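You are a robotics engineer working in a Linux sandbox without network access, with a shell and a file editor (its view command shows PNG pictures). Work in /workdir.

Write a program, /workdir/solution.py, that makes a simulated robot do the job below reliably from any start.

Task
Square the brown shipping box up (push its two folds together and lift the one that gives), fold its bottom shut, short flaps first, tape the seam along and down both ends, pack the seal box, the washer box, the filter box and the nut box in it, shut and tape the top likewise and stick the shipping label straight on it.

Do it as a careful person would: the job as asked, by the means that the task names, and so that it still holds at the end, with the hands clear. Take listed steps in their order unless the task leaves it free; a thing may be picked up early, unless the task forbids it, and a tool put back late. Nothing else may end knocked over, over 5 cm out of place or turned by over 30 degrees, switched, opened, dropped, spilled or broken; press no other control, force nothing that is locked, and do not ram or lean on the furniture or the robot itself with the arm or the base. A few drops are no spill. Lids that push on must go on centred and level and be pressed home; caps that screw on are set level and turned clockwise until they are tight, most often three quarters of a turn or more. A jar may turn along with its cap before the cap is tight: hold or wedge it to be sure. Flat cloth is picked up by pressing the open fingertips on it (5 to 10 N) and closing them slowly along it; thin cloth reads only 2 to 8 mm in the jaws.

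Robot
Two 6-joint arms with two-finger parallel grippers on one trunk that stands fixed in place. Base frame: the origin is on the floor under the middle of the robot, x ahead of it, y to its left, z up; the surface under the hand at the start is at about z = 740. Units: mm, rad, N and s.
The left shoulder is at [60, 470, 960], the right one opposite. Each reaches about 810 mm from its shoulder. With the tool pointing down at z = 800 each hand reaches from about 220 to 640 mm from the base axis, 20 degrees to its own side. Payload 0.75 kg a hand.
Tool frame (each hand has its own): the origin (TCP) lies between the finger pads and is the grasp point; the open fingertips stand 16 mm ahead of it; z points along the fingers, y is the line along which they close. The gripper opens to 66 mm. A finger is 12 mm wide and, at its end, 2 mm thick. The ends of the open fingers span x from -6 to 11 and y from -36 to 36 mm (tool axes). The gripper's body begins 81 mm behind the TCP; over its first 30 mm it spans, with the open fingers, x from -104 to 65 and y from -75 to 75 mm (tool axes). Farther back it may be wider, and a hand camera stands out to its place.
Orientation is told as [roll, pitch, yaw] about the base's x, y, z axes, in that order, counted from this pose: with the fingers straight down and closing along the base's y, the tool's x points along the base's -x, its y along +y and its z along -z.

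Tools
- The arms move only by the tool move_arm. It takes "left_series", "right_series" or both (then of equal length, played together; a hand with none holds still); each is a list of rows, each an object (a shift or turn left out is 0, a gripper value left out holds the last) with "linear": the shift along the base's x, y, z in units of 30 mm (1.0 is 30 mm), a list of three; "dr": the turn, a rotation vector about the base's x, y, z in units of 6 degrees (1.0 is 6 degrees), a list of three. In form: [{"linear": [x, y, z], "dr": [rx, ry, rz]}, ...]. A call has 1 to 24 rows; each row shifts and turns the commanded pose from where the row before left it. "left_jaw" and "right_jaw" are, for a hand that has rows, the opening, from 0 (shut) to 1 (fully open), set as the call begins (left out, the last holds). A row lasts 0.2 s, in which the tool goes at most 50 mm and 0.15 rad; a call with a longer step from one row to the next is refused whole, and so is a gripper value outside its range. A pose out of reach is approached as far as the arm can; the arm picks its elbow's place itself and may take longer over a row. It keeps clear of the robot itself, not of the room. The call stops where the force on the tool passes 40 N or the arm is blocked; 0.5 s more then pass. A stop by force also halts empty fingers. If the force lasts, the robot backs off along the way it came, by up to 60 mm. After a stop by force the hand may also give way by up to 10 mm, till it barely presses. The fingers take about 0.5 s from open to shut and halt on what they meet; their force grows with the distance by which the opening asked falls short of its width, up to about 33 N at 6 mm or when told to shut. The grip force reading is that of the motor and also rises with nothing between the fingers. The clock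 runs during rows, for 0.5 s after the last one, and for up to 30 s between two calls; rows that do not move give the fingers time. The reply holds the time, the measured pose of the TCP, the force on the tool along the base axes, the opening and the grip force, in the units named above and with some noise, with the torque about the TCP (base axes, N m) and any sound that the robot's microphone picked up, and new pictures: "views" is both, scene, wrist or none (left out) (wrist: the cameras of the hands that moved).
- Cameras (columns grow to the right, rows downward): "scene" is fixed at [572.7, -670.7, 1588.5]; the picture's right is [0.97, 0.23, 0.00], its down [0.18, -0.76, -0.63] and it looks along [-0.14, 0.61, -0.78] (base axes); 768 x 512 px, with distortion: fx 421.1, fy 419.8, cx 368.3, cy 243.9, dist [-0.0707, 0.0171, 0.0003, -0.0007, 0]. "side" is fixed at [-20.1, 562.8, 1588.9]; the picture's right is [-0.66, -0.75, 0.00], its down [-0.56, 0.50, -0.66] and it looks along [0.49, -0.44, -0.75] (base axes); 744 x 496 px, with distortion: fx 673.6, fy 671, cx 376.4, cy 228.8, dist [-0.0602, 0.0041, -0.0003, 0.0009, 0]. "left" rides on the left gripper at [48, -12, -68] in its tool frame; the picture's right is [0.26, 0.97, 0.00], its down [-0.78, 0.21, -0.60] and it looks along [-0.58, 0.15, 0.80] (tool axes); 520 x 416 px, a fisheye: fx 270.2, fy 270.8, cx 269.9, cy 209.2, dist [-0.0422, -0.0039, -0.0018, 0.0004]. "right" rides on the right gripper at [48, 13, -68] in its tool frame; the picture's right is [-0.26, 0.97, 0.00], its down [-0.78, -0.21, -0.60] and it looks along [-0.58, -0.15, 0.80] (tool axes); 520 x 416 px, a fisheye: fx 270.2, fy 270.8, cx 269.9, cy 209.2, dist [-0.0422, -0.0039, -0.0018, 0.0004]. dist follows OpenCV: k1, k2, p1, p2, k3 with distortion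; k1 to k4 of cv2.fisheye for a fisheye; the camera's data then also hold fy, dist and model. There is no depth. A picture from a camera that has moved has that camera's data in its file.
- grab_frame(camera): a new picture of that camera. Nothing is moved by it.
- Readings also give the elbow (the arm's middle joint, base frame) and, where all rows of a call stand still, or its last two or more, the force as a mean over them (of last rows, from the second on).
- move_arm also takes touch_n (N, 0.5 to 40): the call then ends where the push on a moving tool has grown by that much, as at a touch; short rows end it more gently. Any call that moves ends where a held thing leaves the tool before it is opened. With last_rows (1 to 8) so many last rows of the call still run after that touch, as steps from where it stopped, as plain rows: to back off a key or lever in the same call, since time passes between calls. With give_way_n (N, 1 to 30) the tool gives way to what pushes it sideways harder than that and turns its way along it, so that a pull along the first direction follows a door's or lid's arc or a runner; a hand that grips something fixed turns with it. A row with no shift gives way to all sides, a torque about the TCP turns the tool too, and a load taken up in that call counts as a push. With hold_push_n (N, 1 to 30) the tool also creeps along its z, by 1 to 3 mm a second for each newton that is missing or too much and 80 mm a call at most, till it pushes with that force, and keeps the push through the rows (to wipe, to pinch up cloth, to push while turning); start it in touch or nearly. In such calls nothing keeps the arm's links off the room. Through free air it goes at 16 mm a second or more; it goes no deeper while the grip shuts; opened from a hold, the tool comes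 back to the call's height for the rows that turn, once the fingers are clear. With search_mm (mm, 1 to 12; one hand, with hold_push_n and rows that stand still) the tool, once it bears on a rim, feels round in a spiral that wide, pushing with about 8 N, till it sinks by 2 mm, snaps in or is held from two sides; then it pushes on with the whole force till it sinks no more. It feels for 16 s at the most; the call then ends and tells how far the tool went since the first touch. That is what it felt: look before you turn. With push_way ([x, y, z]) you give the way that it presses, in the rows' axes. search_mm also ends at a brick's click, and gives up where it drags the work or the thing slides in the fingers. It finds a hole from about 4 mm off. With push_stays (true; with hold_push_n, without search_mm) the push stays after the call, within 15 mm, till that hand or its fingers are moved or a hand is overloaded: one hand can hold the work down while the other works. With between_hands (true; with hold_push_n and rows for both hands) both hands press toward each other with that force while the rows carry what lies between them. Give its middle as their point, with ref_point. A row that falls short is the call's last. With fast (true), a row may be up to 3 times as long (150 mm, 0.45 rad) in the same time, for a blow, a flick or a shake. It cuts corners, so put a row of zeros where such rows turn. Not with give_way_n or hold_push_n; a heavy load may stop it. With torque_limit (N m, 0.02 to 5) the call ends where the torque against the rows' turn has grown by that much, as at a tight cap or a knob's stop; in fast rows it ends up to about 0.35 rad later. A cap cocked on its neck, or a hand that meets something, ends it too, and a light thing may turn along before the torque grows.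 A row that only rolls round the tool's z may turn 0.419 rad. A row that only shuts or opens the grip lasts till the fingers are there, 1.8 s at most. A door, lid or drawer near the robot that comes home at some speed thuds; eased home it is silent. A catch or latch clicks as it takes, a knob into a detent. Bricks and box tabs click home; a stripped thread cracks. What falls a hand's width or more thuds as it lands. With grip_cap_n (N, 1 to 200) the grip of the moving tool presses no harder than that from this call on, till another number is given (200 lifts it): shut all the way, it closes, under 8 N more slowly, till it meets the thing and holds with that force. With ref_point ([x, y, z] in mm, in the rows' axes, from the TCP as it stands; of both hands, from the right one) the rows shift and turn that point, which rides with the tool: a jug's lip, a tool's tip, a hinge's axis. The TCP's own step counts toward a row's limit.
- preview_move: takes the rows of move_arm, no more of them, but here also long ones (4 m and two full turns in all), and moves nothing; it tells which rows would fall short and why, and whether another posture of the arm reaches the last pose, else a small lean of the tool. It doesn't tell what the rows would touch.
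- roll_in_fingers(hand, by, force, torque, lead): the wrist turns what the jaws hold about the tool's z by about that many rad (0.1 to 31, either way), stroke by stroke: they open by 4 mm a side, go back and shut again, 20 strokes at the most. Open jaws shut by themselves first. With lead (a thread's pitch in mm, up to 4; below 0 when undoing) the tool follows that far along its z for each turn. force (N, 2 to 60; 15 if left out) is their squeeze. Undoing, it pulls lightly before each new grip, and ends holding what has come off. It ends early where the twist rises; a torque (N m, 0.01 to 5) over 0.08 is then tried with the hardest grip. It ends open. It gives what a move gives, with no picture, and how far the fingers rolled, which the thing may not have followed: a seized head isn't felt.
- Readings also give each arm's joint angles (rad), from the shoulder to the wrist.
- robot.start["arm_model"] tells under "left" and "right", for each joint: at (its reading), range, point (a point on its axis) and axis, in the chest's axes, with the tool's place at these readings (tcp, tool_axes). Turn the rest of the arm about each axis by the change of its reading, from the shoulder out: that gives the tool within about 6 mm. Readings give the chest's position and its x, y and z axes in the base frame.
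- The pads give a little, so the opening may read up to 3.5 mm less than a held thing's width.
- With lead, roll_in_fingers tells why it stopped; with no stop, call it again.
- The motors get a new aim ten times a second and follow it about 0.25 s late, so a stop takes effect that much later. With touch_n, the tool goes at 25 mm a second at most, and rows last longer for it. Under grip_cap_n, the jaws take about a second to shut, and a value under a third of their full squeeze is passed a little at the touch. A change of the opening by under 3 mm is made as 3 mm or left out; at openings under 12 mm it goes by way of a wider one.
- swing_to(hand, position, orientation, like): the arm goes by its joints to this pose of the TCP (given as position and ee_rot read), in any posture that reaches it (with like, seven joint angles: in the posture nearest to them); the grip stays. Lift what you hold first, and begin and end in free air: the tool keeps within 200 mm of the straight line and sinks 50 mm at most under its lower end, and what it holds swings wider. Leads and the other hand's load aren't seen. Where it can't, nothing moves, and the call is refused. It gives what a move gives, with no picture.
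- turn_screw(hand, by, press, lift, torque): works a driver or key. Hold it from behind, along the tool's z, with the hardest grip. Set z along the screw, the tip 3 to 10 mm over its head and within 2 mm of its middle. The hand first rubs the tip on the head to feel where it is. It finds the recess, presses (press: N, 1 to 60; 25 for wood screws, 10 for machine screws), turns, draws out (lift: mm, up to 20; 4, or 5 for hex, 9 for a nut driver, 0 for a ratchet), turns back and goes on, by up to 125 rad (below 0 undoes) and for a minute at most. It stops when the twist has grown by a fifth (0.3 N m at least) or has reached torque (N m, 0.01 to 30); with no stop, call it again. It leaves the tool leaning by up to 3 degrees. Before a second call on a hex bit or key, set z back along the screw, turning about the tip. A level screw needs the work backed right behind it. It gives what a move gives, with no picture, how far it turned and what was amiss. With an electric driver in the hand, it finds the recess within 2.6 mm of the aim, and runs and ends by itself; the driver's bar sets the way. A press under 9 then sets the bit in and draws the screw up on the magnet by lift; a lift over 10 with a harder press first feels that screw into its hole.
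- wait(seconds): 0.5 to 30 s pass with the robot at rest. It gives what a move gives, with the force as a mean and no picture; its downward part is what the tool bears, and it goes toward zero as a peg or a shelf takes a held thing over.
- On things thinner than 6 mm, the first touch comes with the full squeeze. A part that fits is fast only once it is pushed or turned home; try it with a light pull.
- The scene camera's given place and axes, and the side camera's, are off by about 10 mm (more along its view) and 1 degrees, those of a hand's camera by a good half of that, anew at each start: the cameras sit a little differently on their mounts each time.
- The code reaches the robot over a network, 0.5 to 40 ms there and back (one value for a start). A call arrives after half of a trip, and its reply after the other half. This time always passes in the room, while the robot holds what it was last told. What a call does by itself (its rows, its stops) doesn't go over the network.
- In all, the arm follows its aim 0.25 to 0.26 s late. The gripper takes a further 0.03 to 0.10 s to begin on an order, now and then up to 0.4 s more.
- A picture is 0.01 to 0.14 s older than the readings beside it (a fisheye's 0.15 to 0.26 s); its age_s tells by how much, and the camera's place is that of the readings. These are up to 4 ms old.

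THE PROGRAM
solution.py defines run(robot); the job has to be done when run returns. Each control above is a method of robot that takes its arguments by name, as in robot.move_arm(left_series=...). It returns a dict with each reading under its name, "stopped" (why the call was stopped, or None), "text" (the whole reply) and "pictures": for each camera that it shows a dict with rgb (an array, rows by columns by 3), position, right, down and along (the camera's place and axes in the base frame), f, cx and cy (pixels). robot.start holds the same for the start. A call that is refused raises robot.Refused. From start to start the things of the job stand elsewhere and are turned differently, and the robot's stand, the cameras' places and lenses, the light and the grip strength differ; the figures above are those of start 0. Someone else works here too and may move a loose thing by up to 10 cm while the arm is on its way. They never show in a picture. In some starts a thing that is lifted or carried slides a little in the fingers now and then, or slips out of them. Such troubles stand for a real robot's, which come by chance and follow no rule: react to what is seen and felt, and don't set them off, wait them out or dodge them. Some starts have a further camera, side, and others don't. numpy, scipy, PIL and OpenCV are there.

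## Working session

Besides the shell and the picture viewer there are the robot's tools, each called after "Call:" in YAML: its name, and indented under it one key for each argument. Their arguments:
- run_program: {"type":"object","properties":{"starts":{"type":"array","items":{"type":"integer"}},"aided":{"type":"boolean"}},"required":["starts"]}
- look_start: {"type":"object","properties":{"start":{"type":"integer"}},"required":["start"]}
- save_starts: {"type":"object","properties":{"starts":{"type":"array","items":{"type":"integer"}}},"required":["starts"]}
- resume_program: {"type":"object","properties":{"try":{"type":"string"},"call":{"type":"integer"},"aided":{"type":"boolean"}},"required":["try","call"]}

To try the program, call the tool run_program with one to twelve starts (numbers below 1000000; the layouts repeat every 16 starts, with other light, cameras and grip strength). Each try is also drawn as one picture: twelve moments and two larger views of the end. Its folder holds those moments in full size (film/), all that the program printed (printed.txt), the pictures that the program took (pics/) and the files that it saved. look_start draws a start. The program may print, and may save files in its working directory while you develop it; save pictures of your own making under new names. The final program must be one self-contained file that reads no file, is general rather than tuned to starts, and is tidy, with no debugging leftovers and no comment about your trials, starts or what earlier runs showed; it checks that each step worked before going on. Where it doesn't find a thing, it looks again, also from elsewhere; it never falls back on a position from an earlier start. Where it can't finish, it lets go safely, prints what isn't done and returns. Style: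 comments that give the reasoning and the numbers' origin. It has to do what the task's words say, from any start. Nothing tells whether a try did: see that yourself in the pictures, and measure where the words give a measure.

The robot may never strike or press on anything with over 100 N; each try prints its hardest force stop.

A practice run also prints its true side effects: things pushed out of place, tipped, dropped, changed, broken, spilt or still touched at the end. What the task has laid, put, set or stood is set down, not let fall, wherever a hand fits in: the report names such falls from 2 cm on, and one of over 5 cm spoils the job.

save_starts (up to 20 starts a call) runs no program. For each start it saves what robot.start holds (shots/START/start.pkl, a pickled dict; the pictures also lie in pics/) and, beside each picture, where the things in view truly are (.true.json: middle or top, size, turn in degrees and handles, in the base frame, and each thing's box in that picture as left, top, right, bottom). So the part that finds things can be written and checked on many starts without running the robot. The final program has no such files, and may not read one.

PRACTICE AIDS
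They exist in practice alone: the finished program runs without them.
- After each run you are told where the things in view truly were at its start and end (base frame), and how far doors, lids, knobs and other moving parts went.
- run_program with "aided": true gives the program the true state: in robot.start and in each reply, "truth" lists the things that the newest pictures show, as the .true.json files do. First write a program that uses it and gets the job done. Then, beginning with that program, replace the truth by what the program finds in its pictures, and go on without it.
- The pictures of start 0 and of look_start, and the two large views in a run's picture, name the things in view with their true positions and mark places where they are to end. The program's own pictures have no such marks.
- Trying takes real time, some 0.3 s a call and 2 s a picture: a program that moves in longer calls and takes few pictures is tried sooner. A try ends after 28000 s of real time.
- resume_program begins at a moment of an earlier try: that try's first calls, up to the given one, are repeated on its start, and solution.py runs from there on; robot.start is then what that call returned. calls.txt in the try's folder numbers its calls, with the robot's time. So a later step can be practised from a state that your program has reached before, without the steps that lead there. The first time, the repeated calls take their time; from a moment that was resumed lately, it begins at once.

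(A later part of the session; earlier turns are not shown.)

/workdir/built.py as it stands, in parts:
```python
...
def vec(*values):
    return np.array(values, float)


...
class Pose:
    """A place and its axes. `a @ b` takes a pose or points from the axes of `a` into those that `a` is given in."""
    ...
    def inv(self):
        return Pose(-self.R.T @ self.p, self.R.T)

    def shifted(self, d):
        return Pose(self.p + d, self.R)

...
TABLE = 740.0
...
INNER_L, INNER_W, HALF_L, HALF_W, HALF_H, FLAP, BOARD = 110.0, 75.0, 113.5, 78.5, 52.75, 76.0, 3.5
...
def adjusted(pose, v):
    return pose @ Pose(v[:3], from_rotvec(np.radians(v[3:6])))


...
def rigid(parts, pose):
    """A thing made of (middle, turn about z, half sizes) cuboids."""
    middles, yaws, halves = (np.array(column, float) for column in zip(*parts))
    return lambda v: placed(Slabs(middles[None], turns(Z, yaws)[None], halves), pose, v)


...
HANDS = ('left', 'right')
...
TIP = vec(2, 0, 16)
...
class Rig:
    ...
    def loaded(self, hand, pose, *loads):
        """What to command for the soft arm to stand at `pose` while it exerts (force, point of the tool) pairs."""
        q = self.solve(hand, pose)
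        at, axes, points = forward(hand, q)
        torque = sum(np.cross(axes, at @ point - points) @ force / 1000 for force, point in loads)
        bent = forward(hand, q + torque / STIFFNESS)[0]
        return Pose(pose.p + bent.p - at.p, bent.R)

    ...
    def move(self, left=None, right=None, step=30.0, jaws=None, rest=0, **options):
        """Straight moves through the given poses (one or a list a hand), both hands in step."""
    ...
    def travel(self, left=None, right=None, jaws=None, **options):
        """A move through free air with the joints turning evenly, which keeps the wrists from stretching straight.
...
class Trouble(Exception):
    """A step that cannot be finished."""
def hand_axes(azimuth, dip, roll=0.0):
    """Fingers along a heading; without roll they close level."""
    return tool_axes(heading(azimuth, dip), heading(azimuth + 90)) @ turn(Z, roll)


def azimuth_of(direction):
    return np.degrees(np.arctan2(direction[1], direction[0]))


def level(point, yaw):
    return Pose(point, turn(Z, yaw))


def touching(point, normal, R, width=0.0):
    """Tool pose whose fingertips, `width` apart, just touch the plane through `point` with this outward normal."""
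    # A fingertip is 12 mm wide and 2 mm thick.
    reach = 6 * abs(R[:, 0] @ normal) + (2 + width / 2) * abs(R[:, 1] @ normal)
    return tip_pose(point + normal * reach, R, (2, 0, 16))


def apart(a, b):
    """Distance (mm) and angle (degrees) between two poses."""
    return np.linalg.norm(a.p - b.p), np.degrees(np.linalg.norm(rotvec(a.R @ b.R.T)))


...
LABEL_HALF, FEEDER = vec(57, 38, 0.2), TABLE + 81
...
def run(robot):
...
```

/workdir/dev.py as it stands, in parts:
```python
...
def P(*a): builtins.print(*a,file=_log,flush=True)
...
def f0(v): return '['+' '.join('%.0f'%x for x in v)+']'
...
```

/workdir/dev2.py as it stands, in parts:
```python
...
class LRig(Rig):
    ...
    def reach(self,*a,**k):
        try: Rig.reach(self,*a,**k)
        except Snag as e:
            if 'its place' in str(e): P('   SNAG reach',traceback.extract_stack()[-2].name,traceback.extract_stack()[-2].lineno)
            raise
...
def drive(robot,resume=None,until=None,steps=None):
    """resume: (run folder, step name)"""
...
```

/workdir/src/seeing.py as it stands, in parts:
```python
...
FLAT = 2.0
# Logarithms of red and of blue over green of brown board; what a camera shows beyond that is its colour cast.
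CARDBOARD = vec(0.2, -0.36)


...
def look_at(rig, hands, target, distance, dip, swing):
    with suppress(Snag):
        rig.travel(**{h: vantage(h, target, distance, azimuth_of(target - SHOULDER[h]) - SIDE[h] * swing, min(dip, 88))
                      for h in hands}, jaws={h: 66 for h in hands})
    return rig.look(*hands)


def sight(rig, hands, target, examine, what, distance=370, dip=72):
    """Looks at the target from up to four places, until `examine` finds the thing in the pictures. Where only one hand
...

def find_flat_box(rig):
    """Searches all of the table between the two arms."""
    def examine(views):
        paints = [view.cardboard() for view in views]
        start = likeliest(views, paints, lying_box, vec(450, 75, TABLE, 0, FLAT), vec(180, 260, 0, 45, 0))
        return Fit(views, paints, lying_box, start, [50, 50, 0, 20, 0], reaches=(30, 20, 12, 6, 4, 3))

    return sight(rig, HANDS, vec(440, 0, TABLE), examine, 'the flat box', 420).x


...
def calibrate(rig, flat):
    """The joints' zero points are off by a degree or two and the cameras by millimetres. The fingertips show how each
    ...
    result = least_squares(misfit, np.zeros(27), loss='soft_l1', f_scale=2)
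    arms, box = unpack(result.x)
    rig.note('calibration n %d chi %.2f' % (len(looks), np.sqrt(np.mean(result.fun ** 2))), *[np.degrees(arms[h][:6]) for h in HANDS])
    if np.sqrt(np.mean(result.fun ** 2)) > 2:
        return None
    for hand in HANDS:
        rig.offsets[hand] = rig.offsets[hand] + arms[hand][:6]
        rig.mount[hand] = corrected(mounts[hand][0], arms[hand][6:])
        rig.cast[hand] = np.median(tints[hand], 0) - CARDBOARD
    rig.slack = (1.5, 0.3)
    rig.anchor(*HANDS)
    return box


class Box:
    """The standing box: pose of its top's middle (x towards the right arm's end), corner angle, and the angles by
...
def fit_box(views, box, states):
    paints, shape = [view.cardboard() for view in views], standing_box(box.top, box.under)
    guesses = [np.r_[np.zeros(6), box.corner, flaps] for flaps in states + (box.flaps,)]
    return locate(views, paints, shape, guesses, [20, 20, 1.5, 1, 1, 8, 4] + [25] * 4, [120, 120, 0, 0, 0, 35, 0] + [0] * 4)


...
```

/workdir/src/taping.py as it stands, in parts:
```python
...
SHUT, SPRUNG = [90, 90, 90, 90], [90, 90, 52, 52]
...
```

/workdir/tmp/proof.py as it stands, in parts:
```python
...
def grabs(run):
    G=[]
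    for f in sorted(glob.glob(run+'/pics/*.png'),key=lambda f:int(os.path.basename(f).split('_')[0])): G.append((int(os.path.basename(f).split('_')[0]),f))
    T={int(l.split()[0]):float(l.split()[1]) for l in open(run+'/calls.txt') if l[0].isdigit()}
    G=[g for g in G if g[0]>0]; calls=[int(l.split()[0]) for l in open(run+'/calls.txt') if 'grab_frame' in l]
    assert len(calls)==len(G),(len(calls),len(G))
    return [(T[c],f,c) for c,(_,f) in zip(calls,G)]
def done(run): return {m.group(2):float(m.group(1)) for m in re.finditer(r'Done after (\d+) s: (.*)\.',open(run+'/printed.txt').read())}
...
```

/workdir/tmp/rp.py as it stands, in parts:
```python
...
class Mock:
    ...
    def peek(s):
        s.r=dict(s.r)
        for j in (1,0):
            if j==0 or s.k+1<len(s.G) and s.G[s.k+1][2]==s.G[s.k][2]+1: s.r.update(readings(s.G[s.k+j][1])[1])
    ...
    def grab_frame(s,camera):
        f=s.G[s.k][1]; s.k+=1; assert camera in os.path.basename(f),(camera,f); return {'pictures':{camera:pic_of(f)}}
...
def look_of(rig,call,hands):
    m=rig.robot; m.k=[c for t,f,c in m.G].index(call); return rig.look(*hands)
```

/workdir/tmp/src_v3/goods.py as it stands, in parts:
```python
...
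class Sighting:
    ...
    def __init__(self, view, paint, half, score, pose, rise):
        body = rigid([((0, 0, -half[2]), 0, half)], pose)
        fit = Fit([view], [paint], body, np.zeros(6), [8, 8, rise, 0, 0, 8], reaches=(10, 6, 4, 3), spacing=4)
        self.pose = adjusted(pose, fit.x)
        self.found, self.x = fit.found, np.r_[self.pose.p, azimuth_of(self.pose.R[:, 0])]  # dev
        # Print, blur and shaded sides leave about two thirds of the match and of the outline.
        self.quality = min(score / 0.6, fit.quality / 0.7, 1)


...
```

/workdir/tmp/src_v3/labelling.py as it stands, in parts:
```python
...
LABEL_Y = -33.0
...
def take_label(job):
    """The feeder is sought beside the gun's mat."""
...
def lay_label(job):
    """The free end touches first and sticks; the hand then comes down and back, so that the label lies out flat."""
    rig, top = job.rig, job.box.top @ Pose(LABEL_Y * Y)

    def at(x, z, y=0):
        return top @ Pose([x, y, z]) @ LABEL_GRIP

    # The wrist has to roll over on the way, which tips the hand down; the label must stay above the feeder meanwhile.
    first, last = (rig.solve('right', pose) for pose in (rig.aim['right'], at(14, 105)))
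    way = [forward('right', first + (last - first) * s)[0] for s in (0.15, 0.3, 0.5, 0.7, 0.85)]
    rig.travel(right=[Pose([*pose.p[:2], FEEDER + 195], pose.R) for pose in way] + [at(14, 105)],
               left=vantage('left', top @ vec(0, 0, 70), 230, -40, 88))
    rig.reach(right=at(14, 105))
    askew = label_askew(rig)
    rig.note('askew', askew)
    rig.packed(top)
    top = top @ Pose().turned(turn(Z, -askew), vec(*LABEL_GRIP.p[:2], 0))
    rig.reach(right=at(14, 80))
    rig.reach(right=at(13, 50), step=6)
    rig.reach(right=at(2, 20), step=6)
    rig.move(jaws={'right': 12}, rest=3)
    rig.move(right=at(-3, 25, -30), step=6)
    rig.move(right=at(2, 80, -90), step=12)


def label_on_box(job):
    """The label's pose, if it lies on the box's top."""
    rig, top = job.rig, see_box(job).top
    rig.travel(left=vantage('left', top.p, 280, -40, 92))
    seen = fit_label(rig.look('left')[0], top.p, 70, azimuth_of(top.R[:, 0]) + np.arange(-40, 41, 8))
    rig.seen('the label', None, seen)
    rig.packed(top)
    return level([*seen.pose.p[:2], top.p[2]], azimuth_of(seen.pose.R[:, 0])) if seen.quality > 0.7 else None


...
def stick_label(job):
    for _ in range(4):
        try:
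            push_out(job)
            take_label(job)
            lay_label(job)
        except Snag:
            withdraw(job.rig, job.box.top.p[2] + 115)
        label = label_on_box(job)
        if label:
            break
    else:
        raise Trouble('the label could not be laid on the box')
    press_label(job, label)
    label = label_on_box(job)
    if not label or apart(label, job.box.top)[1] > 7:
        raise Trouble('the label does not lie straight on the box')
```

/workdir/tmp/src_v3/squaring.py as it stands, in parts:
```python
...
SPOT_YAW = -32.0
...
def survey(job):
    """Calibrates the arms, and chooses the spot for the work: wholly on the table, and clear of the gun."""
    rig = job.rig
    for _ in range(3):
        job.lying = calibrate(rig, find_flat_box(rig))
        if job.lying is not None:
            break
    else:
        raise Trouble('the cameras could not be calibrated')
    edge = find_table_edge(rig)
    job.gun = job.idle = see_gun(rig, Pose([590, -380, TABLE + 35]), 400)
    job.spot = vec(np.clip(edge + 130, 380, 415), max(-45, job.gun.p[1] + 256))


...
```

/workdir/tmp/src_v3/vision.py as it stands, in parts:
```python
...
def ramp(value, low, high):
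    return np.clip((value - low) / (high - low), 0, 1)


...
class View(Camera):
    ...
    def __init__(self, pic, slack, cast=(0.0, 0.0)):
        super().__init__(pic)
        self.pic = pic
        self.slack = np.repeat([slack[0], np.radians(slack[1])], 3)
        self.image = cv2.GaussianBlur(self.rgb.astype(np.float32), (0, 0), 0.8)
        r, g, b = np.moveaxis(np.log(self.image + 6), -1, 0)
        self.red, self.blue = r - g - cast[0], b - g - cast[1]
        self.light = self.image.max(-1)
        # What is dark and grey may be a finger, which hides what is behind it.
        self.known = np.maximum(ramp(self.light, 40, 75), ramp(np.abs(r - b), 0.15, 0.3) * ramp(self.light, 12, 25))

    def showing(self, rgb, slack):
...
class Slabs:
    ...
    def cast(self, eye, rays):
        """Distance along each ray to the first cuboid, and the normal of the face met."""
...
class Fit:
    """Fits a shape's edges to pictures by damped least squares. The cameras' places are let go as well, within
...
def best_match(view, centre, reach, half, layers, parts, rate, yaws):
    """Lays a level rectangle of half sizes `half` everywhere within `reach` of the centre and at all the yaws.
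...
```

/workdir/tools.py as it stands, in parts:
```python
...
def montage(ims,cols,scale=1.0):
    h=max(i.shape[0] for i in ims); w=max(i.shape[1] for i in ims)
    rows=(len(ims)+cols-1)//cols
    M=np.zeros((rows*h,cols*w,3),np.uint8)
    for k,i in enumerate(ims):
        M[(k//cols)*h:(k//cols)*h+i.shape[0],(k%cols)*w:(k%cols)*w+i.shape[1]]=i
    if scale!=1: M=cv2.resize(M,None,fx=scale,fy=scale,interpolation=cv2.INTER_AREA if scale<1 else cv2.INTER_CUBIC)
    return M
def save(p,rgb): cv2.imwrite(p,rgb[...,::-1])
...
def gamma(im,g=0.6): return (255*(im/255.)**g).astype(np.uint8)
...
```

```bash
cd /workdir && cp -r src tmp/src_v4 && cat > tmp/reg.py <<'EOF'
"""calibration and a few later fits, replayed on old pictures"""
import sys; sys.path.insert(0,"/workdir/tmp")
from rp import *
import seeing,goods
from multiprocessing import Pool
class V(QRig):
    def note(s,*a): s.log.append(a[0][12:])
    def seen(s,w,v,f): s.log.append('%.2f'%f.quality)
def one(run):
    full='/workdir/runs/'+run; m=Mock(full); rig=V(m); rig.log=[]
    if hasattr(seeing,'balance_colours'): seeing.balance_colours(rig); m.k=0; m.peek()
    flat=find_flat_box(rig)
    if run.endswith('528'): m.k=4
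    ok=calibrate(rig,flat) is not None
    out='%s %s %s cast %s'%(run,ok,rig.log,np.round(np.r_[rig.cast['left'],rig.cast['right']],2))
    G,D=grabs(full),done(full)
    if 'stick the label on' in D:
        g=[x for x in G if x[0]<=D['stick the label on']+0.6]
        box=Box(level([400,-20,TABLE+2*HALF_H],SPOT_YAW),90,SHUT,90); fit=fit_box(look_of(rig,g[-3][2],HANDS),box,(SHUT,))
        top=adjusted(box.top,fit.x); top=level(top.p,azimuth_of(top.R[:,0]))
        view=look_of(rig,g[-1][2],['left'])[0]; white=view.white()
        score,pose=best_match(view,top.p,70,LABEL_HALF[:2],white,(inside,border),lambda on,off:on*(1-off),azimuth_of(top.R[:,0])+np.arange(-40,41,8))
        f=Fit([view],[white],rigid([((0,0,-0.2),0,LABEL_HALF)],pose),np.zeros(6),[8,8,1,0,0,8],reaches=(10,6,4,3),spacing=4)
        L=top.inv()@adjusted(pose,f.x)
        out+=' box q %.2f label score %.2f q %.2f at %s %.1f'%(fit.quality,score,f.quality,np.round(L.p[:2]),azimuth_of(L.R[:,0]))
    return out
if __name__=='__main__':
    import warnings; warnings.simplefilter('ignore')
    runs=sorted(os.path.basename(r) for a in sys.argv[1:] for r in glob.glob('/workdir/runs/%s_start*'%a))
    with Pool(2) as p:
        for o in p.map(one,runs): print(o)
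EOF
./py tmp/reg.py 108 109 110 > tmp/reg_old.txt 2>&1
python3 - <<'EOF'
p='/workdir/src/vision.py'; s=open(p).read()
a="""        self.known = np.maximum(ramp(self.light, 40, 75), ramp(np.abs(r - b), 0.15, 0.3) * ramp(self.light, 12, 25))
"""
b="""        tinted = ramp(np.abs(self.red - self.blue), 0.15, 0.3)
        self.known = np.maximum(ramp(self.light, 40, 75), tinted * ramp(self.light, 12, 25))
"""
assert a in s; open(p,'w').write(s.replace(a,b))

p='/workdir/src/seeing.py'; s=open(p).read()
a="""# Logarithms of red and of blue over green of brown board; what a camera shows beyond that is its colour cast.
CARDBOARD = vec(0.2, -0.36)
"""
b="""# Logarithms of red and of blue over green of brown board and of white paper; what a camera shows beyond that is its
# colour cast.
CARDBOARD, PAPER = vec(0.2, -0.36), vec(0.03, -0.07)
TABLE_MIDDLE = vec(440, 0, TABLE)
"""
assert a in s; s=s.replace(a,b)
a='''def find_flat_box(rig):
'''
b='''def balance_colours(rig):
    """Under a warm cast the table would pass for brown board. The brightest 3 % of a look over it are the white
    instruction board, which gives each camera's cast to within 0.06."""
    for hand, view in zip(HANDS, look_at(rig, HANDS, TABLE_MIDDLE, 420, 72, 18)):
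        brightness = view.image.sum(-1)
        white = brightness >= np.percentile(brightness, 97)
        rig.cast[hand] = rig.cast[hand] + [np.median(tint[white]) for tint in (view.red, view.blue)] - PAPER


def find_flat_box(rig):
'''
assert a in s; s=s.replace(a,b)
a="sight(rig, HANDS, vec(440, 0, TABLE), examine"; assert a in s; s=s.replace(a,"sight(rig, HANDS, TABLE_MIDDLE, examine")
a="rig.cast[hand] = np.median(tints[hand], 0) - CARDBOARD"; assert a in s; s=s.replace(a,"rig.cast[hand] = rig.cast[hand] + np.median(tints[hand], 0) - CARDBOARD")
open(p,'w').write(s)

p='/workdir/src/squaring.py'; s=open(p).read()
a="""    rig = job.rig
    for _ in range(3):
        job.lying = calibrate("""
b="""    rig = job.rig
    balance_colours(rig)
    for _ in range(3):
        job.lying = calibrate("""
assert a in s; open(p,'w').write(s.replace(a,b))
EOF
./py tmp/reg.py 108 109 110 > tmp/reg_new.txt 2>&1; paste -d'\n' tmp/reg_old.txt tmp/reg_new.txt | cut -c5-
```

```text
start309 True ['0.97', 'n 8 chi 0.62'] cast [-0.   0.1 -0.   0.1] box q 0.88 label score 0.89 q 0.92 at [  1. -31.] 1.6
start309 True ['0.96', 'n 8 chi 0.60'] cast [-0.   0.1 -0.   0.1] box q 0.88 label score 0.88 q 0.92 at [  1. -31.] 1.6
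start319 True ['0.91', 'n 8 chi 0.59'] cast [-0.1  0.1 -0.1  0.1] box q 0.86 label score 0.85 q 0.95 at [  2. -32.] 2.3
start319 True ['0.93', 'n 8 chi 0.58'] cast [-0.1  0.1 -0.1  0.1] box q 0.86 label score 0.84 q 0.95 at [  3. -32.] 2.3
start400 True ['0.97', 'n 8 chi 0.79'] cast [0. 0. 0. 0.] box q 0.88 label score 0.88 q 0.95 at [ -4. -31.] 2.1
start400 True ['0.97', 'n 8 chi 0.82'] cast [0. 0. 0. 0.] box q 0.88 label score 0.88 q 0.95 at [ -4. -31.] 2.1
start402 True ['0.90', 'n 8 chi 0.83'] cast [-0.1  0.1 -0.1  0.1] box q 0.87 label score 0.82 q 0.95 at [ -2. -36.] -2.3
start402 True ['0.91', 'n 8 chi 0.63'] cast [-0.1  0.1 -0.1  0.1] box q 0.87 label score 0.83 q 0.95 at [ -1. -35.] -2.4
start404 True ['0.96', 'n 8 chi 0.49'] cast [-0.1  0.1 -0.   0. ] box q 0.92 label score 0.86 q 0.95 at [ -1. -28.] 2.4
start404 True ['0.96', 'n 8 chi 0.51'] cast [-0.1  0.1 -0.   0. ] box q 0.92 label score 0.86 q 0.95 at [ -1. -28.] 2.4
start405 True ['0.97', 'n 8 chi 0.53'] cast [-0.1  0.1 -0.1  0.1] box q 0.87 label score 0.88 q 0.95 at [ -1. -28.] 2.2
start405 True ['0.96', 'n 8 chi 0.53'] cast [-0.1  0.1 -0.1  0.1] box q 0.82 label score 0.88 q 0.95 at [ -1. -28.] 2.3
start408 True ['0.94', 'n 8 chi 0.58'] cast [-0.   0.1 -0.   0.1]
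start408 True ['0.93', 'n 8 chi 0.56'] cast [-0.   0.1 -0.   0.1]
start410 True ['0.95', 'n 8 chi 0.39'] cast [-0.   0.1  0.  -0. ] box q 0.89 label score 0.88 q 0.95 at [ -3. -26.] 1.9
start410 True ['0.96', 'n 8 chi 0.37'] cast [-0.   0.1  0.  -0. ] box q 0.89 label score 0.89 q 0.95 at [ -3. -26.] 1.8
start411 True ['0.93', 'n 8 chi 0.55'] cast [-0.   0.  -0.1  0.1] box q 0.86 label score 0.89 q 0.95 at [ -2. -25.] 2.4
start411 True ['0.93', 'n 8 chi 0.55'] cast [-0.   0.  -0.1  0.1] box q 0.87 label score 0.89 q 0.95 at [ -2. -24.] 2.4
start412 True ['0.91', 'n 8 chi 0.78'] cast [0. 0. 0. 0.] box q 0.83 label score 0.81 q 0.95 at [ -1. -34.] 2.7
start412 True ['0.91', 'n 8 chi 0.77'] cast [0. 0. 0. 0.] box q 0.84 label score 0.79 q 0.95 at [ -1. -34.] 2.7
start414 True ['0.94', 'n 8 chi 0.82'] cast [-0.1  0.1 -0.   0.1] box q 0.86 label score 0.90 q 0.95 at [ -2. -23.] 1.7
start414 True ['0.95', 'n 8 chi 0.83'] cast [-0.1  0.1 -0.   0.1] box q 0.86 label score 0.90 q 0.95 at [ -2. -23.] 1.7
start415 True ['0.92', 'n 8 chi 0.61'] cast [ 0.  0. -0.  0.] box q 0.90 label score 0.89 q 0.95 at [ -3. -30.] 2.3
start415 True ['0.92', 'n 8 chi 0.62'] cast [ 0.  0. -0.  0.] box q 0.89 label score 0.89 q 0.95 at [ -3. -29.] 2.3
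start402 True ['0.89', 'n 8 chi 0.76'] cast [-0.1  0.1 -0.1  0.1] box q 0.90 label score 0.89 q 0.95 at [ -0. -31.] 2.2
start402 True ['0.89', 'n 8 chi 0.63'] cast [-0.1  0.1 -0.1  0.1] box q 0.88 label score 0.91 q 0.95 at [  0. -31.] 2.2
start408 True ['0.93', 'n 8 chi 0.59'] cast [-0.   0.1 -0.   0.1] box q 0.89 label score 0.87 q 0.92 at [ -2. -29.] 1.6
start408 True ['0.93', 'n 8 chi 0.58'] cast [-0.   0.1 -0.   0.1] box q 0.86 label score 0.87 q 0.92 at [ -2. -30.] 1.7
start513 True ['0.62', '0.97', 'n 8 chi 0.59'] cast [ 0.1 -0.  -0.   0. ] box q 0.85 label score 0.85 q 0.95 at [  1. -32.] 1.6
start513 True ['0.61', '0.97', 'n 8 chi 0.59'] cast [ 0.1 -0.  -0.   0. ] box q 0.85 label score 0.85 q 0.95 at [  1. -32.] 1.6
start514 True ['0.92', 'n 8 chi 0.66'] cast [-0.1  0.1  0.1  0.1] box q 0.83 label score 0.86 q 0.95 at [ -1. -31.] 2.2
start514 True ['0.91', 'n 8 chi 0.68'] cast [-0.1  0.1  0.1  0.1] box q 0.84 label score 0.86 q 0.95 at [ -1. -31.] 2.2
start515 True ['0.93', 'n 8 chi 0.93'] cast [-0.  0. -0.  0.] box q 0.90 label score 0.88 q 0.95 at [ -3. -28.] 2.4
start515 True ['0.94', 'n 8 chi 0.91'] cast [-0.  0. -0.  0.] box q 0.90 label score 0.88 q 0.95 at [ -4. -27.] 2.4
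start517 True ['0.96', 'n 8 chi 0.52'] cast [-0.  0. -0.  0.] box q 0.89 label score 0.86 q 0.95 at [  1. -31.] 2.0
start517 True ['0.96', 'n 8 chi 0.52'] cast [-0.  0. -0.  0.] box q 0.89 label score 0.86 q 0.95 at [  1. -31.] 2.0
start518 True ['0.96', 'n 8 chi 0.53'] cast [-0.   0.1  0.   0. ] box q 0.89 label score 0.84 q 0.95 at [ -4. -26.] 3.3
start518 True ['0.95', 'n 8 chi 0.53'] cast [-0.   0.1  0.   0. ] box q 0.90 label score 0.84 q 0.95 at [ -4. -26.] 3.3
start519 True ['0.97', 'n 8 chi 0.57'] cast [-0.1  0.1 -0.1  0.1] box q 0.89 label score 0.81 q 0.95 at [ -5. -28.] 3.2
start519 True ['0.97', 'n 8 chi 0.57'] cast [-0.1  0.1 -0.1  0.1] box q 0.89 label score 0.81 q 0.95 at [ -4. -28.] 3.3
start520 True ['0.95', 'n 8 chi 0.55'] cast [-0.  0. -0.  0.] box q 0.87 label score 0.87 q 0.95 at [ -1. -28.] 2.1
start520 True ['0.93', 'n 7 chi 0.53'] cast [-0.  0. -0.  0.] box q 0.86 label score 0.87 q 0.95 at [ -1. -28.] 2.1
start521 True ['0.91', 'n 8 chi 0.66'] cast [ 0. -0. -0.  0.] box q 0.89 label score 0.91 q 0.93 at [  3. -28.] 1.8
start521 True ['0.93', 'n 8 chi 0.68'] cast [ 0. -0. -0.  0.] box q 0.89 label score 0.91 q 0.93 at [  3. -28.] 1.8
start525 True ['0.95', 'n 8 chi 0.70'] cast [ 0. -0.  0. -0.]
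start525 True ['0.95', 'n 8 chi 0.68'] cast [ 0. -0.  0. -0.]
start526 True ['0.94', 'n 8 chi 0.76'] cast [-0.  0.  0. -0.] box q 0.86 label score 0.83 q 0.95 at [ -4. -25.] 2.9
start526 True ['0.93', 'n 8 chi 0.76'] cast [-0.  0.  0. -0.] box q 0.87 label score 0.83 q 0.95 at [ -4. -25.] 2.9
start525 True ['0.96', 'n 8 chi 0.76'] cast [ 0. -0.  0. -0.] box q 0.91 label score 0.87 q 0.95 at [ -1. -28.] 2.0
start525 True ['0.96', 'n 8 chi 0.73'] cast [ 0. -0.  0. -0.] box q 0.91 label score 0.88 q 0.95 at [ -1. -28.] 2.0
start528 False ['0.32', '0.79'] cast [0. 0. 0. 0.]
start528 True ['0.44', '0.95', 'n 8 chi 0.89'] cast [ 0.2 -0.1 -0.  -0. ]
start530 True ['0.91', 'n 8 chi 0.67'] cast [-0. -0.  0. -0.] box q 0.88 label score 0.89 q 0.95 at [ -4. -29.] 2.3
start530 True ['0.91', 'n 8 chi 0.67'] cast [-0. -0.  0. -0.] box q 0.89 label score 0.90 q 0.95 at [ -4. -29.] 2.4
start532 True ['0.89', 'n 8 chi 0.54'] cast [ 0.  -0.   0.1 -0.1] box q 0.93 label score 0.81 q 0.95 at [ -2. -31.] 2.0
start532 True ['0.93', 'n 8 chi 0.56'] cast [ 0.  -0.   0.1 -0.1] box q 0.92 label score 0.80 q 0.95 at [ -2. -31.] 2.0
start535 True ['0.97', 'n 8 chi 0.84'] cast [-0.  0.  0.  0.] box q 0.85 label score 0.81 q 0.95 at [ -2. -32.] 3.0
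start535 True ['0.97', 'n 8 chi 0.86'] cast [-0.  0.  0.  0.] box q 0.84 label score 0.81 q 0.95 at [ -2. -32.] 3.0
start536 True ['0.92', 'n 8 chi 0.58'] cast [-0.   0.  -0.   0.1]
start536 True ['0.92', 'n 8 chi 0.58'] cast [-0.   0.  -0.   0.1]
start538 True ['0.96', 'n 8 chi 0.50'] cast [-0.1  0.1 -0.1  0.1] box q 0.91 label score 0.90 q 0.95 at [  4. -28.] 1.8
start538 True ['0.91', 'n 8 chi 0.49'] cast [-0.1  0.1 -0.1  0.1] box q 0.90 label score 0.89 q 0.95 at [  3. -28.] 1.8
start539 True ['0.86', 'n 8 chi 0.50'] cast [-0.  -0.1  0.1 -0.1] box q 0.87 label score 0.83 q 0.95 at [ -2. -29.] 1.7
start539 True ['0.94', 'n 8 chi 0.49'] cast [-0.  -0.1  0.1 -0.1] box q 0.87 label score 0.82 q 0.95 at [ -2. -29.] 1.7
start540 True ['0.90', 'n 8 chi 0.78'] cast [-0.   0.  -0.1  0. ] box q 0.87 label score 0.87 q 0.95 at [ -1. -28.] 2.1
start540 True ['0.91', 'n 8 chi 0.71'] cast [-0.   0.  -0.1  0. ] box q 0.87 label score 0.87 q 0.95 at [ -0. -28.] 2.1
start541 True ['0.92', 'n 8 chi 0.56'] cast [ 0.   0.  -0.   0.1] box q 0.90 label score 0.71 q 0.76 at [-39. -15.] 0.3
start541 True ['0.92', 'n 8 chi 0.63'] cast [ 0.   0.  -0.   0.1] box q 0.89 label score 0.71 q 0.76 at [-39. -15.] 0.4
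start542 True ['0.96', 'n 8 chi 0.93'] cast [-0.   0.1 -0.1  0.1] box q 0.87 label score 0.87 q 0.95 at [ -4. -24.] 2.7
start542 True ['0.96', 'n 8 chi 0.91'] cast [-0.   0.1 -0.1  0.1] box q 0.87 label score 0.88 q 0.95 at [ -4. -24.] 2.7
start543 True ['0.93', 'n 8 chi 0.57'] cast [0. 0. 0. 0.] box q 0.87 label score 0.86 q 0.95 at [ -2. -30.] 1.9
start543 True ['0.93', 'n 8 chi 0.57'] cast [0. 0. 0. 0.] box q 0.87 label score 0.86 q 0.95 at [ -2. -30.] 1.9
```

```bash
cd /workdir && python3 - <<'EOF'
p='/workdir/src/goods.py'; s=open(p).read()
a="        self.pose = adjusted(pose, fit.x)\n"
b="        self.pose, self.share = adjusted(pose, fit.x), fit.quality\n"
assert a in s; open(p,'w').write(s.replace(a,b))

p='/workdir/src/labelling.py'; s=open(p).read()
a='''    """The free end touches first and sticks; the hand then comes down and back, so that the label lies out flat."""
    rig, top = job.rig, job.box.top @ Pose(LABEL_Y * Y)
'''
b='''    """The free end touches first; the hand then comes down and back, so that the label lies out flat. The glue holds
    better on the finger than on board that it has only touched, so the left hand presses the free end on meanwhile."""
    rig, top = job.rig, job.box.top @ Pose(LABEL_Y * Y)
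    # With the tips 44 mm apart the label cannot turn under them, and the gripper stays 4 cm clear of the right one.
    pin = top @ touching(30 * X, Z, hand_axes(-30, 60), 44)
'''
assert a in s; s=s.replace(a,b)
a='''    rig.move(jaws={'right': 12}, rest=3)
    rig.move(right=at(-3, 25, -30), step=6)
    rig.move(right=at(2, 80, -90), step=12)
'''
b='''    rig.travel(left=pin.shifted(60 * Z), jaws={'left': 44})
    rig.reach(left=pin.shifted(14 * Z), step=12)
    rig.move(left=rig.loaded('left', pin, (-6 * Z, TIP)), step=6, rest=3)
    rig.note('pinned')
    rig.move(jaws={'right': 12}, rest=3)
    rig.move(right=at(-3, 25, -30), step=6)
    rig.move(right=at(2, 80, -90), step=12)
    rig.move(left=pin.shifted(30 * Z), step=8)
'''
assert a in s; s=s.replace(a,b)
a='''def label_on_box(job):
    """The label's pose, if it lies on the box's top."""
'''
b='''def label_on_box(job, share):
    """The label's pose, if it lies on the box's top and so large a share of its outline shows where it should."""
'''
assert a in s; s=s.replace(a,b)
a="    return level([*seen.pose.p[:2], top.p[2]], azimuth_of(seen.pose.R[:, 0])) if seen.quality > 0.7 else None\n"
b="""    found = seen.quality > 0.7 and seen.share > share
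    return level([*seen.pose.p[:2], top.p[2]], azimuth_of(seen.pose.R[:, 0])) if found else None
"""
assert a in s; s=s.replace(a,b)
a="        label = label_on_box(job)\n        if label:"; assert a in s; s=s.replace(a,"        label = label_on_box(job, 0.5)\n        if label:")
a="""    label = label_on_box(job)
    if not label or apart(label, job.box.top)[1] > 7:
        raise Trouble('the label does not lie straight on the box')"""
b="""    label = label_on_box(job, 0.85)
    if not label or apart(label, job.box.top)[1] > 7:
        raise Trouble('the label does not lie flat and straight on the box')"""
assert a in s; s=s.replace(a,b)
open(p,'w').write(s)
EOF
./build && python3 tmp/unused.py | tail -3
cat > solution.py <<'EOF'
import sys
sys.path.insert(0,'/workdir')
from dev2 import *
def run(robot):
    import main
    def air(job):
        rig=job.rig
        job.box=Box(level([409,-45,TABLE+2*HALF_H] if job.gun.p[0]>640 else [400,-10,TABLE+2*HALF_H],SPOT_YAW),90,main.SHUT,90)
        rig.packed=lambda T:None
        note=rig.note
        def n(tag,*m):
            note(tag,*m)
            if tag=='pinned':
                for c in ('scene','left','right'): robot.grab_frame(camera=c)
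                P('tips',f0(job.box.top.inv()@(rig.pose('left')@TIP)),f0(job.box.top.inv()@(rig.pose('right')@TIP)))
        rig.note=n
        main.take_label(job); main.lay_label(job)
    drive(robot,steps=[('survey',main.survey),('air',air)],until='end')
EOF
```

```text
/workdir/built.py 2226 lines
Job unused [] []
outline unused {'margin', 'spacing'} missing set() shadows set()
long []
```

Call:
run_program:
  starts: [536,528]
  aided: true

```text
start 536: the program ran to its end; ended at 82 s after 71 calls; force stops 0; side effects: ct label is still touched; picture: runs/111_start536/film.png
truly, at the start (base frame, mm): brown shipping box middle [499.0, 9.0, 742.0], turned -95.0 degrees; seal box middle [633.0, 361.0, 764.0], turned 133.0 degrees; brown shipping box inside top [455.0, 12.0, 818.0], turned -95.0 degrees; washer box middle [557.0, 296.0, 766.0], turned 128.0 degrees; filter box middle [548.0, 460.0, 763.0], turned 130.0 degrees; nut box middle [472.0, 394.0, 765.0], turned 134.0 degrees; shipping label middle [543.0, -457.0, 821.0], turned -87.0 degrees; brown shipping box back bottom flap middle [398.0, -133.0, 751.0], turned to 0.0 degrees (shut 90.0, open 0.0); brown shipping box front bottom flap middle [411.0, 16.0, 742.0], turned to 0.0 degrees (shut 90.0, open 0.0); brown shipping box back wall middle [487.0, -141.0, 751.0], turned to 178.0 degrees (shut 90.0, open 0.0); brown shipping box left bottom flap middle [417.0, 51.0, 748.0], turned to 0.0 degrees (shut 90.0, open 0.0); brown shipping box left wall middle [502.0, 44.0, 748.0], turned to 2.0 degrees (shut 90.0, open 0.0); brown shipping box back top flap middle [575.0, -148.0, 751.0], turned to 0.0 degrees (shut 90.0, open 0.0); red tape gun middle [496.0, -324.0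, 775.0], turned 3.0 degrees; order board middle [556.0, 374.0, 743.0], turned 41.0 degrees; brown shipping box front top flap middle [588.0, 1.0, 742.0], turned to 0.0 degrees (shut 90.0, open 0.0)
truly, at the end (base frame, mm): brown shipping box middle [499.0, 9.0, 742.0], turned -95.0 degrees; seal box middle [633.0, 361.0, 764.0], turned 133.0 degrees; brown shipping box inside top [455.0, 12.0, 818.0], turned -95.0 degrees; washer box middle [557.0, 296.0, 766.0], turned 128.0 degrees; filter box middle [548.0, 460.0, 763.0], turned 130.0 degrees; nut box middle [472.0, 394.0, 765.0], turned 134.0 degrees; shipping label middle [318.0, -108.0, 875.0], turned -92.0 degrees; brown shipping box front bottom flap middle [411.0, 16.0, 742.0], turned to 0.0 degrees (shut 90.0, open 0.0); brown shipping box back bottom flap middle [398.0, -133.0, 751.0], turned to 0.0 degrees (shut 90.0, open 0.0); brown shipping box left bottom flap middle [417.0, 51.0, 748.0], turned to 0.0 degrees (shut 90.0, open 0.0); brown shipping box back wall middle [487.0, -141.0, 751.0], turned to 178.0 degrees (shut 90.0, open 0.0); brown shipping box left wall middle [502.0, 44.0, 748.0], turned to 2.0 degrees (shut 90.0, open 0.0); brown shipping box front top flap middle [588.0, 1.0, 742.0], turned to 0.0 degrees (shut 90.0, open 0.0); brown shipping box back top flap middle [575.0, -148.0, 751.0], turned to 0.0 degrees (shut 90.0, open 0.0); brown shipping box left top flap middle [587.0, 37.0, 748.0], turned to 0.0 degrees (shut 90.0, open 0.0); red tape gun middle [496.0, -324.0, 775.0], turned 3.0 degrees
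truly, parts that move: brown shipping box back bottom flap turns from 90 (shut) to 0 (open) degrees: 0 at the start, 0 to 0 on the way, 0 at the end; brown shipping box front bottom flap turns from 90 (shut) to 0 (open) degrees: 0 at the start, 0 to 0 on the way, 0 at the end; brown shipping box back wall turns from 90 (shut) to 0 (open) degrees: 178 at the start, 178 to 178 on the way, 178 at the end; brown shipping box left bottom flap turns from 90 (shut) to 0 (open) degrees: 0 at the start, 0 to 0 on the way, 0 at the end; brown shipping box left wall turns from 90 (shut) to 0 (open) degrees: 2 at the start, 2 to 2 on the way, 2 at the end; brown shipping box back top flap turns from 90 (shut) to 0 (open) degrees: 0 at the start, 0 to 0 on the way, 0 at the end; brown shipping box front top flap turns from 90 (shut) to 0 (open) degrees: 0 at the start, 0 to 0 on the way, 0 at the end; brown shipping box left top flap turns from 90 (shut) to 0 (open) degrees: 0 at the start, 0 to 0 on the way, 0 at the end

start 528: the program ran to its end; ended at 85 s after 72 calls; force stops 0; side effects: ct label is still touched; picture: runs/111_start528/film.png
truly, at the start (base frame, mm): brown shipping box middle [438.0, 69.0, 742.0], turned -101.0 degrees; seal box middle [442.0, 400.0, 764.0], turned -44.0 degrees; brown shipping box inside top [394.0, 78.0, 818.0], turned -101.0 degrees; washer box middle [513.0, 470.0, 766.0], turned -49.0 degrees; filter box middle [533.0, 307.0, 763.0], turned -47.0 degrees; nut box middle [604.0, 377.0, 765.0], turned -43.0 degrees; shipping label middle [439.0, -465.0, 821.0], turned -94.0 degrees; brown shipping box back bottom flap middle [321.0, -60.0, 751.0], turned to 0.0 degrees (shut 90.0, open 0.0); brown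 shipping box back wall middle [408.0, -78.0, 751.0], turned to 178.0 degrees (shut 90.0, open 0.0); order board middle [519.0, 392.0, 743.0], turned -136.0 degrees; brown shipping box right wall middle [401.0, -113.0, 744.0], turned to 2.0 degrees (shut 90.0, open 0.0); brown shipping box back top flap middle [495.0, -96.0, 751.0], turned to 0.0 degrees (shut 90.0, open 0.0); brown shipping box right top flap middle [484.0, -129.0, 744.0], turned to -0.0 degrees (shut 90.0, open 0.0); brown shipping box front bottom flap middle [351.0, 87.0, 742.0], turned to 0.0 degrees (shut 90.0, open 0.0); brown shipping box left bottom flap middle [362.0, 120.0, 748.0], turned to 0.0 degrees (shut 90.0, open 0.0); brown shipping box left wall middle [445.0, 103.0, 748.0], turned to 2.0 degrees (shut 90.0, open 0.0)
truly, at the end (base frame, mm): brown shipping box middle [438.0, 69.0, 742.0], turned -101.0 degrees; seal box middle [442.0, 400.0, 764.0], turned -44.0 degrees; brown shipping box inside top [394.0, 78.0, 818.0], turned -101.0 degrees; washer box middle [513.0, 470.0, 766.0], turned -49.0 degrees; filter box middle [533.0, 307.0, 763.0], turned -47.0 degrees; nut box middle [604.0, 377.0, 765.0], turned -43.0 degrees; shipping label middle [308.0, -108.0, 870.0], turned -91.0 degrees; brown shipping box back wall middle [408.0, -78.0, 751.0], turned to 178.0 degrees (shut 90.0, open 0.0); brown shipping box right wall middle [401.0, -113.0, 744.0], turned to 2.0 degrees (shut 90.0, open 0.0); brown shipping box back bottom flap middle [321.0, -60.0, 751.0], turned to 0.0 degrees (shut 90.0, open 0.0); brown shipping box back top flap middle [495.0, -96.0, 751.0], turned to 0.0 degrees (shut 90.0, open 0.0); brown shipping box right top flap middle [484.0, -129.0,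 744.0], turned to -0.0 degrees (shut 90.0, open 0.0); brown shipping box front bottom flap middle [351.0, 87.0, 742.0], turned to 0.0 degrees (shut 90.0, open 0.0); brown shipping box left wall middle [445.0, 103.0, 748.0], turned to 2.0 degrees (shut 90.0, open 0.0); brown shipping box front top flap middle [525.0, 51.0, 742.0], turned to 0.0 degrees (shut 90.0, open 0.0); brown shipping box left bottom flap middle [362.0, 120.0, 748.0], turned to 0.0 degrees (shut 90.0, open 0.0)
truly, parts that move: brown shipping box back bottom flap turns from 90 (shut) to 0 (open) degrees: 0 at the start, 0 to 0 on the way, 0 at the end; brown shipping box back wall turns from 90 (shut) to 0 (open) degrees: 178 at the start, 178 to 178 on the way, 178 at the end; brown shipping box right wall turns from 90 (shut) to 0 (open) degrees: 2 at the start, 2 to 2 on the way, 2 at the end; brown shipping box back top flap turns from 90 (shut) to 0 (open) degrees: 0 at the start, 0 to 0 on the way, 0 at the end; brown shipping box right top flap turns from 90 (shut) to 0 (open) degrees: -0 at the start, -0 to -0 on the way, -0 at the end; brown shipping box front bottom flap turns from 90 (shut) to 0 (open) degrees: 0 at the start, 0 to 0 on the way, 0 at the end; brown shipping box left bottom flap turns from 90 (shut) to 0 (open) degrees: 0 at the start, 0 to 0 on the way, 0 at the end; brown shipping box left wall turns from 90 (shut) to 0 (open) degrees: 2 at the start, 2 to 2 on the way, 2 at the end
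```

```bash
cd /workdir && cp tmp/sol_v3.py solution.py; ls runs | tail -2; ls runs/111_start536/pics | tail -12
```

```text
111_start528
111_start536
040_right.json
040_right.png
046_right.json
046_right.png
063_left.json
063_left.png
076_scene.json
076_scene.png
077_left.json
077_left.png
078_right.json
078_right.png
```

```bash
cd /workdir && cat runs/111_start536/printed.txt runs/111_start528/printed.txt | cut -c1-200; cat log* 2>/dev/null | tail -5; grep -n "^def P" -A6 dev.py; ls runs/111_start536; cat > tmp/m.py <<'EOF'
import sys; sys.path.insert(0,'/workdir/tmp')
from proof import *
ims=[]
for r in ('111_start536','111_start528'):
    fs=sorted(glob.glob('/workdir/runs/%s/pics/*.png'%r))[-3:]
    for f in fs:
        im=cv2.imread(f)[...,::-1]
        if 'scene' in f: im=cv2.resize(im[130:338,220:480],(520,416))
        ims.append(gamma(im,0.7))
save('/workdir/tmp/v.png',montage(ims,3))
EOF
./py tmp/m.py
```

```text
6:def P(*a): builtins.print(*a,file=_log,flush=True)
7-def f1(v): return '['+' '.join('%.1f'%x for x in v)+']'
8-def f0(v): return '['+' '.join('%.0f'%x for x in v)+']'
9-def st(rig,tag='',hands=HANDS):
10-    for h in hands:
11-        m=rig.pose(h);c=rig.aim[h]
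12-        P(tag,h[0],'t%.0f'%rig.reply['t'],f0(m.p),'e',f1(m.p-c.p),'%.1f'%np.degrees(np.linalg.norm(rotvec(m.R@c.R.T))),'F',f0(rig.force(h)),'w%.1f'%rig.width(h),'q5 %.2f'%rig.joints(h)[4])
calls.txt
ck_air.pk
ck_end.pk
ck_survey.pk
film
film.png
log.txt
looks
pics
printed.txt
solution.py
```

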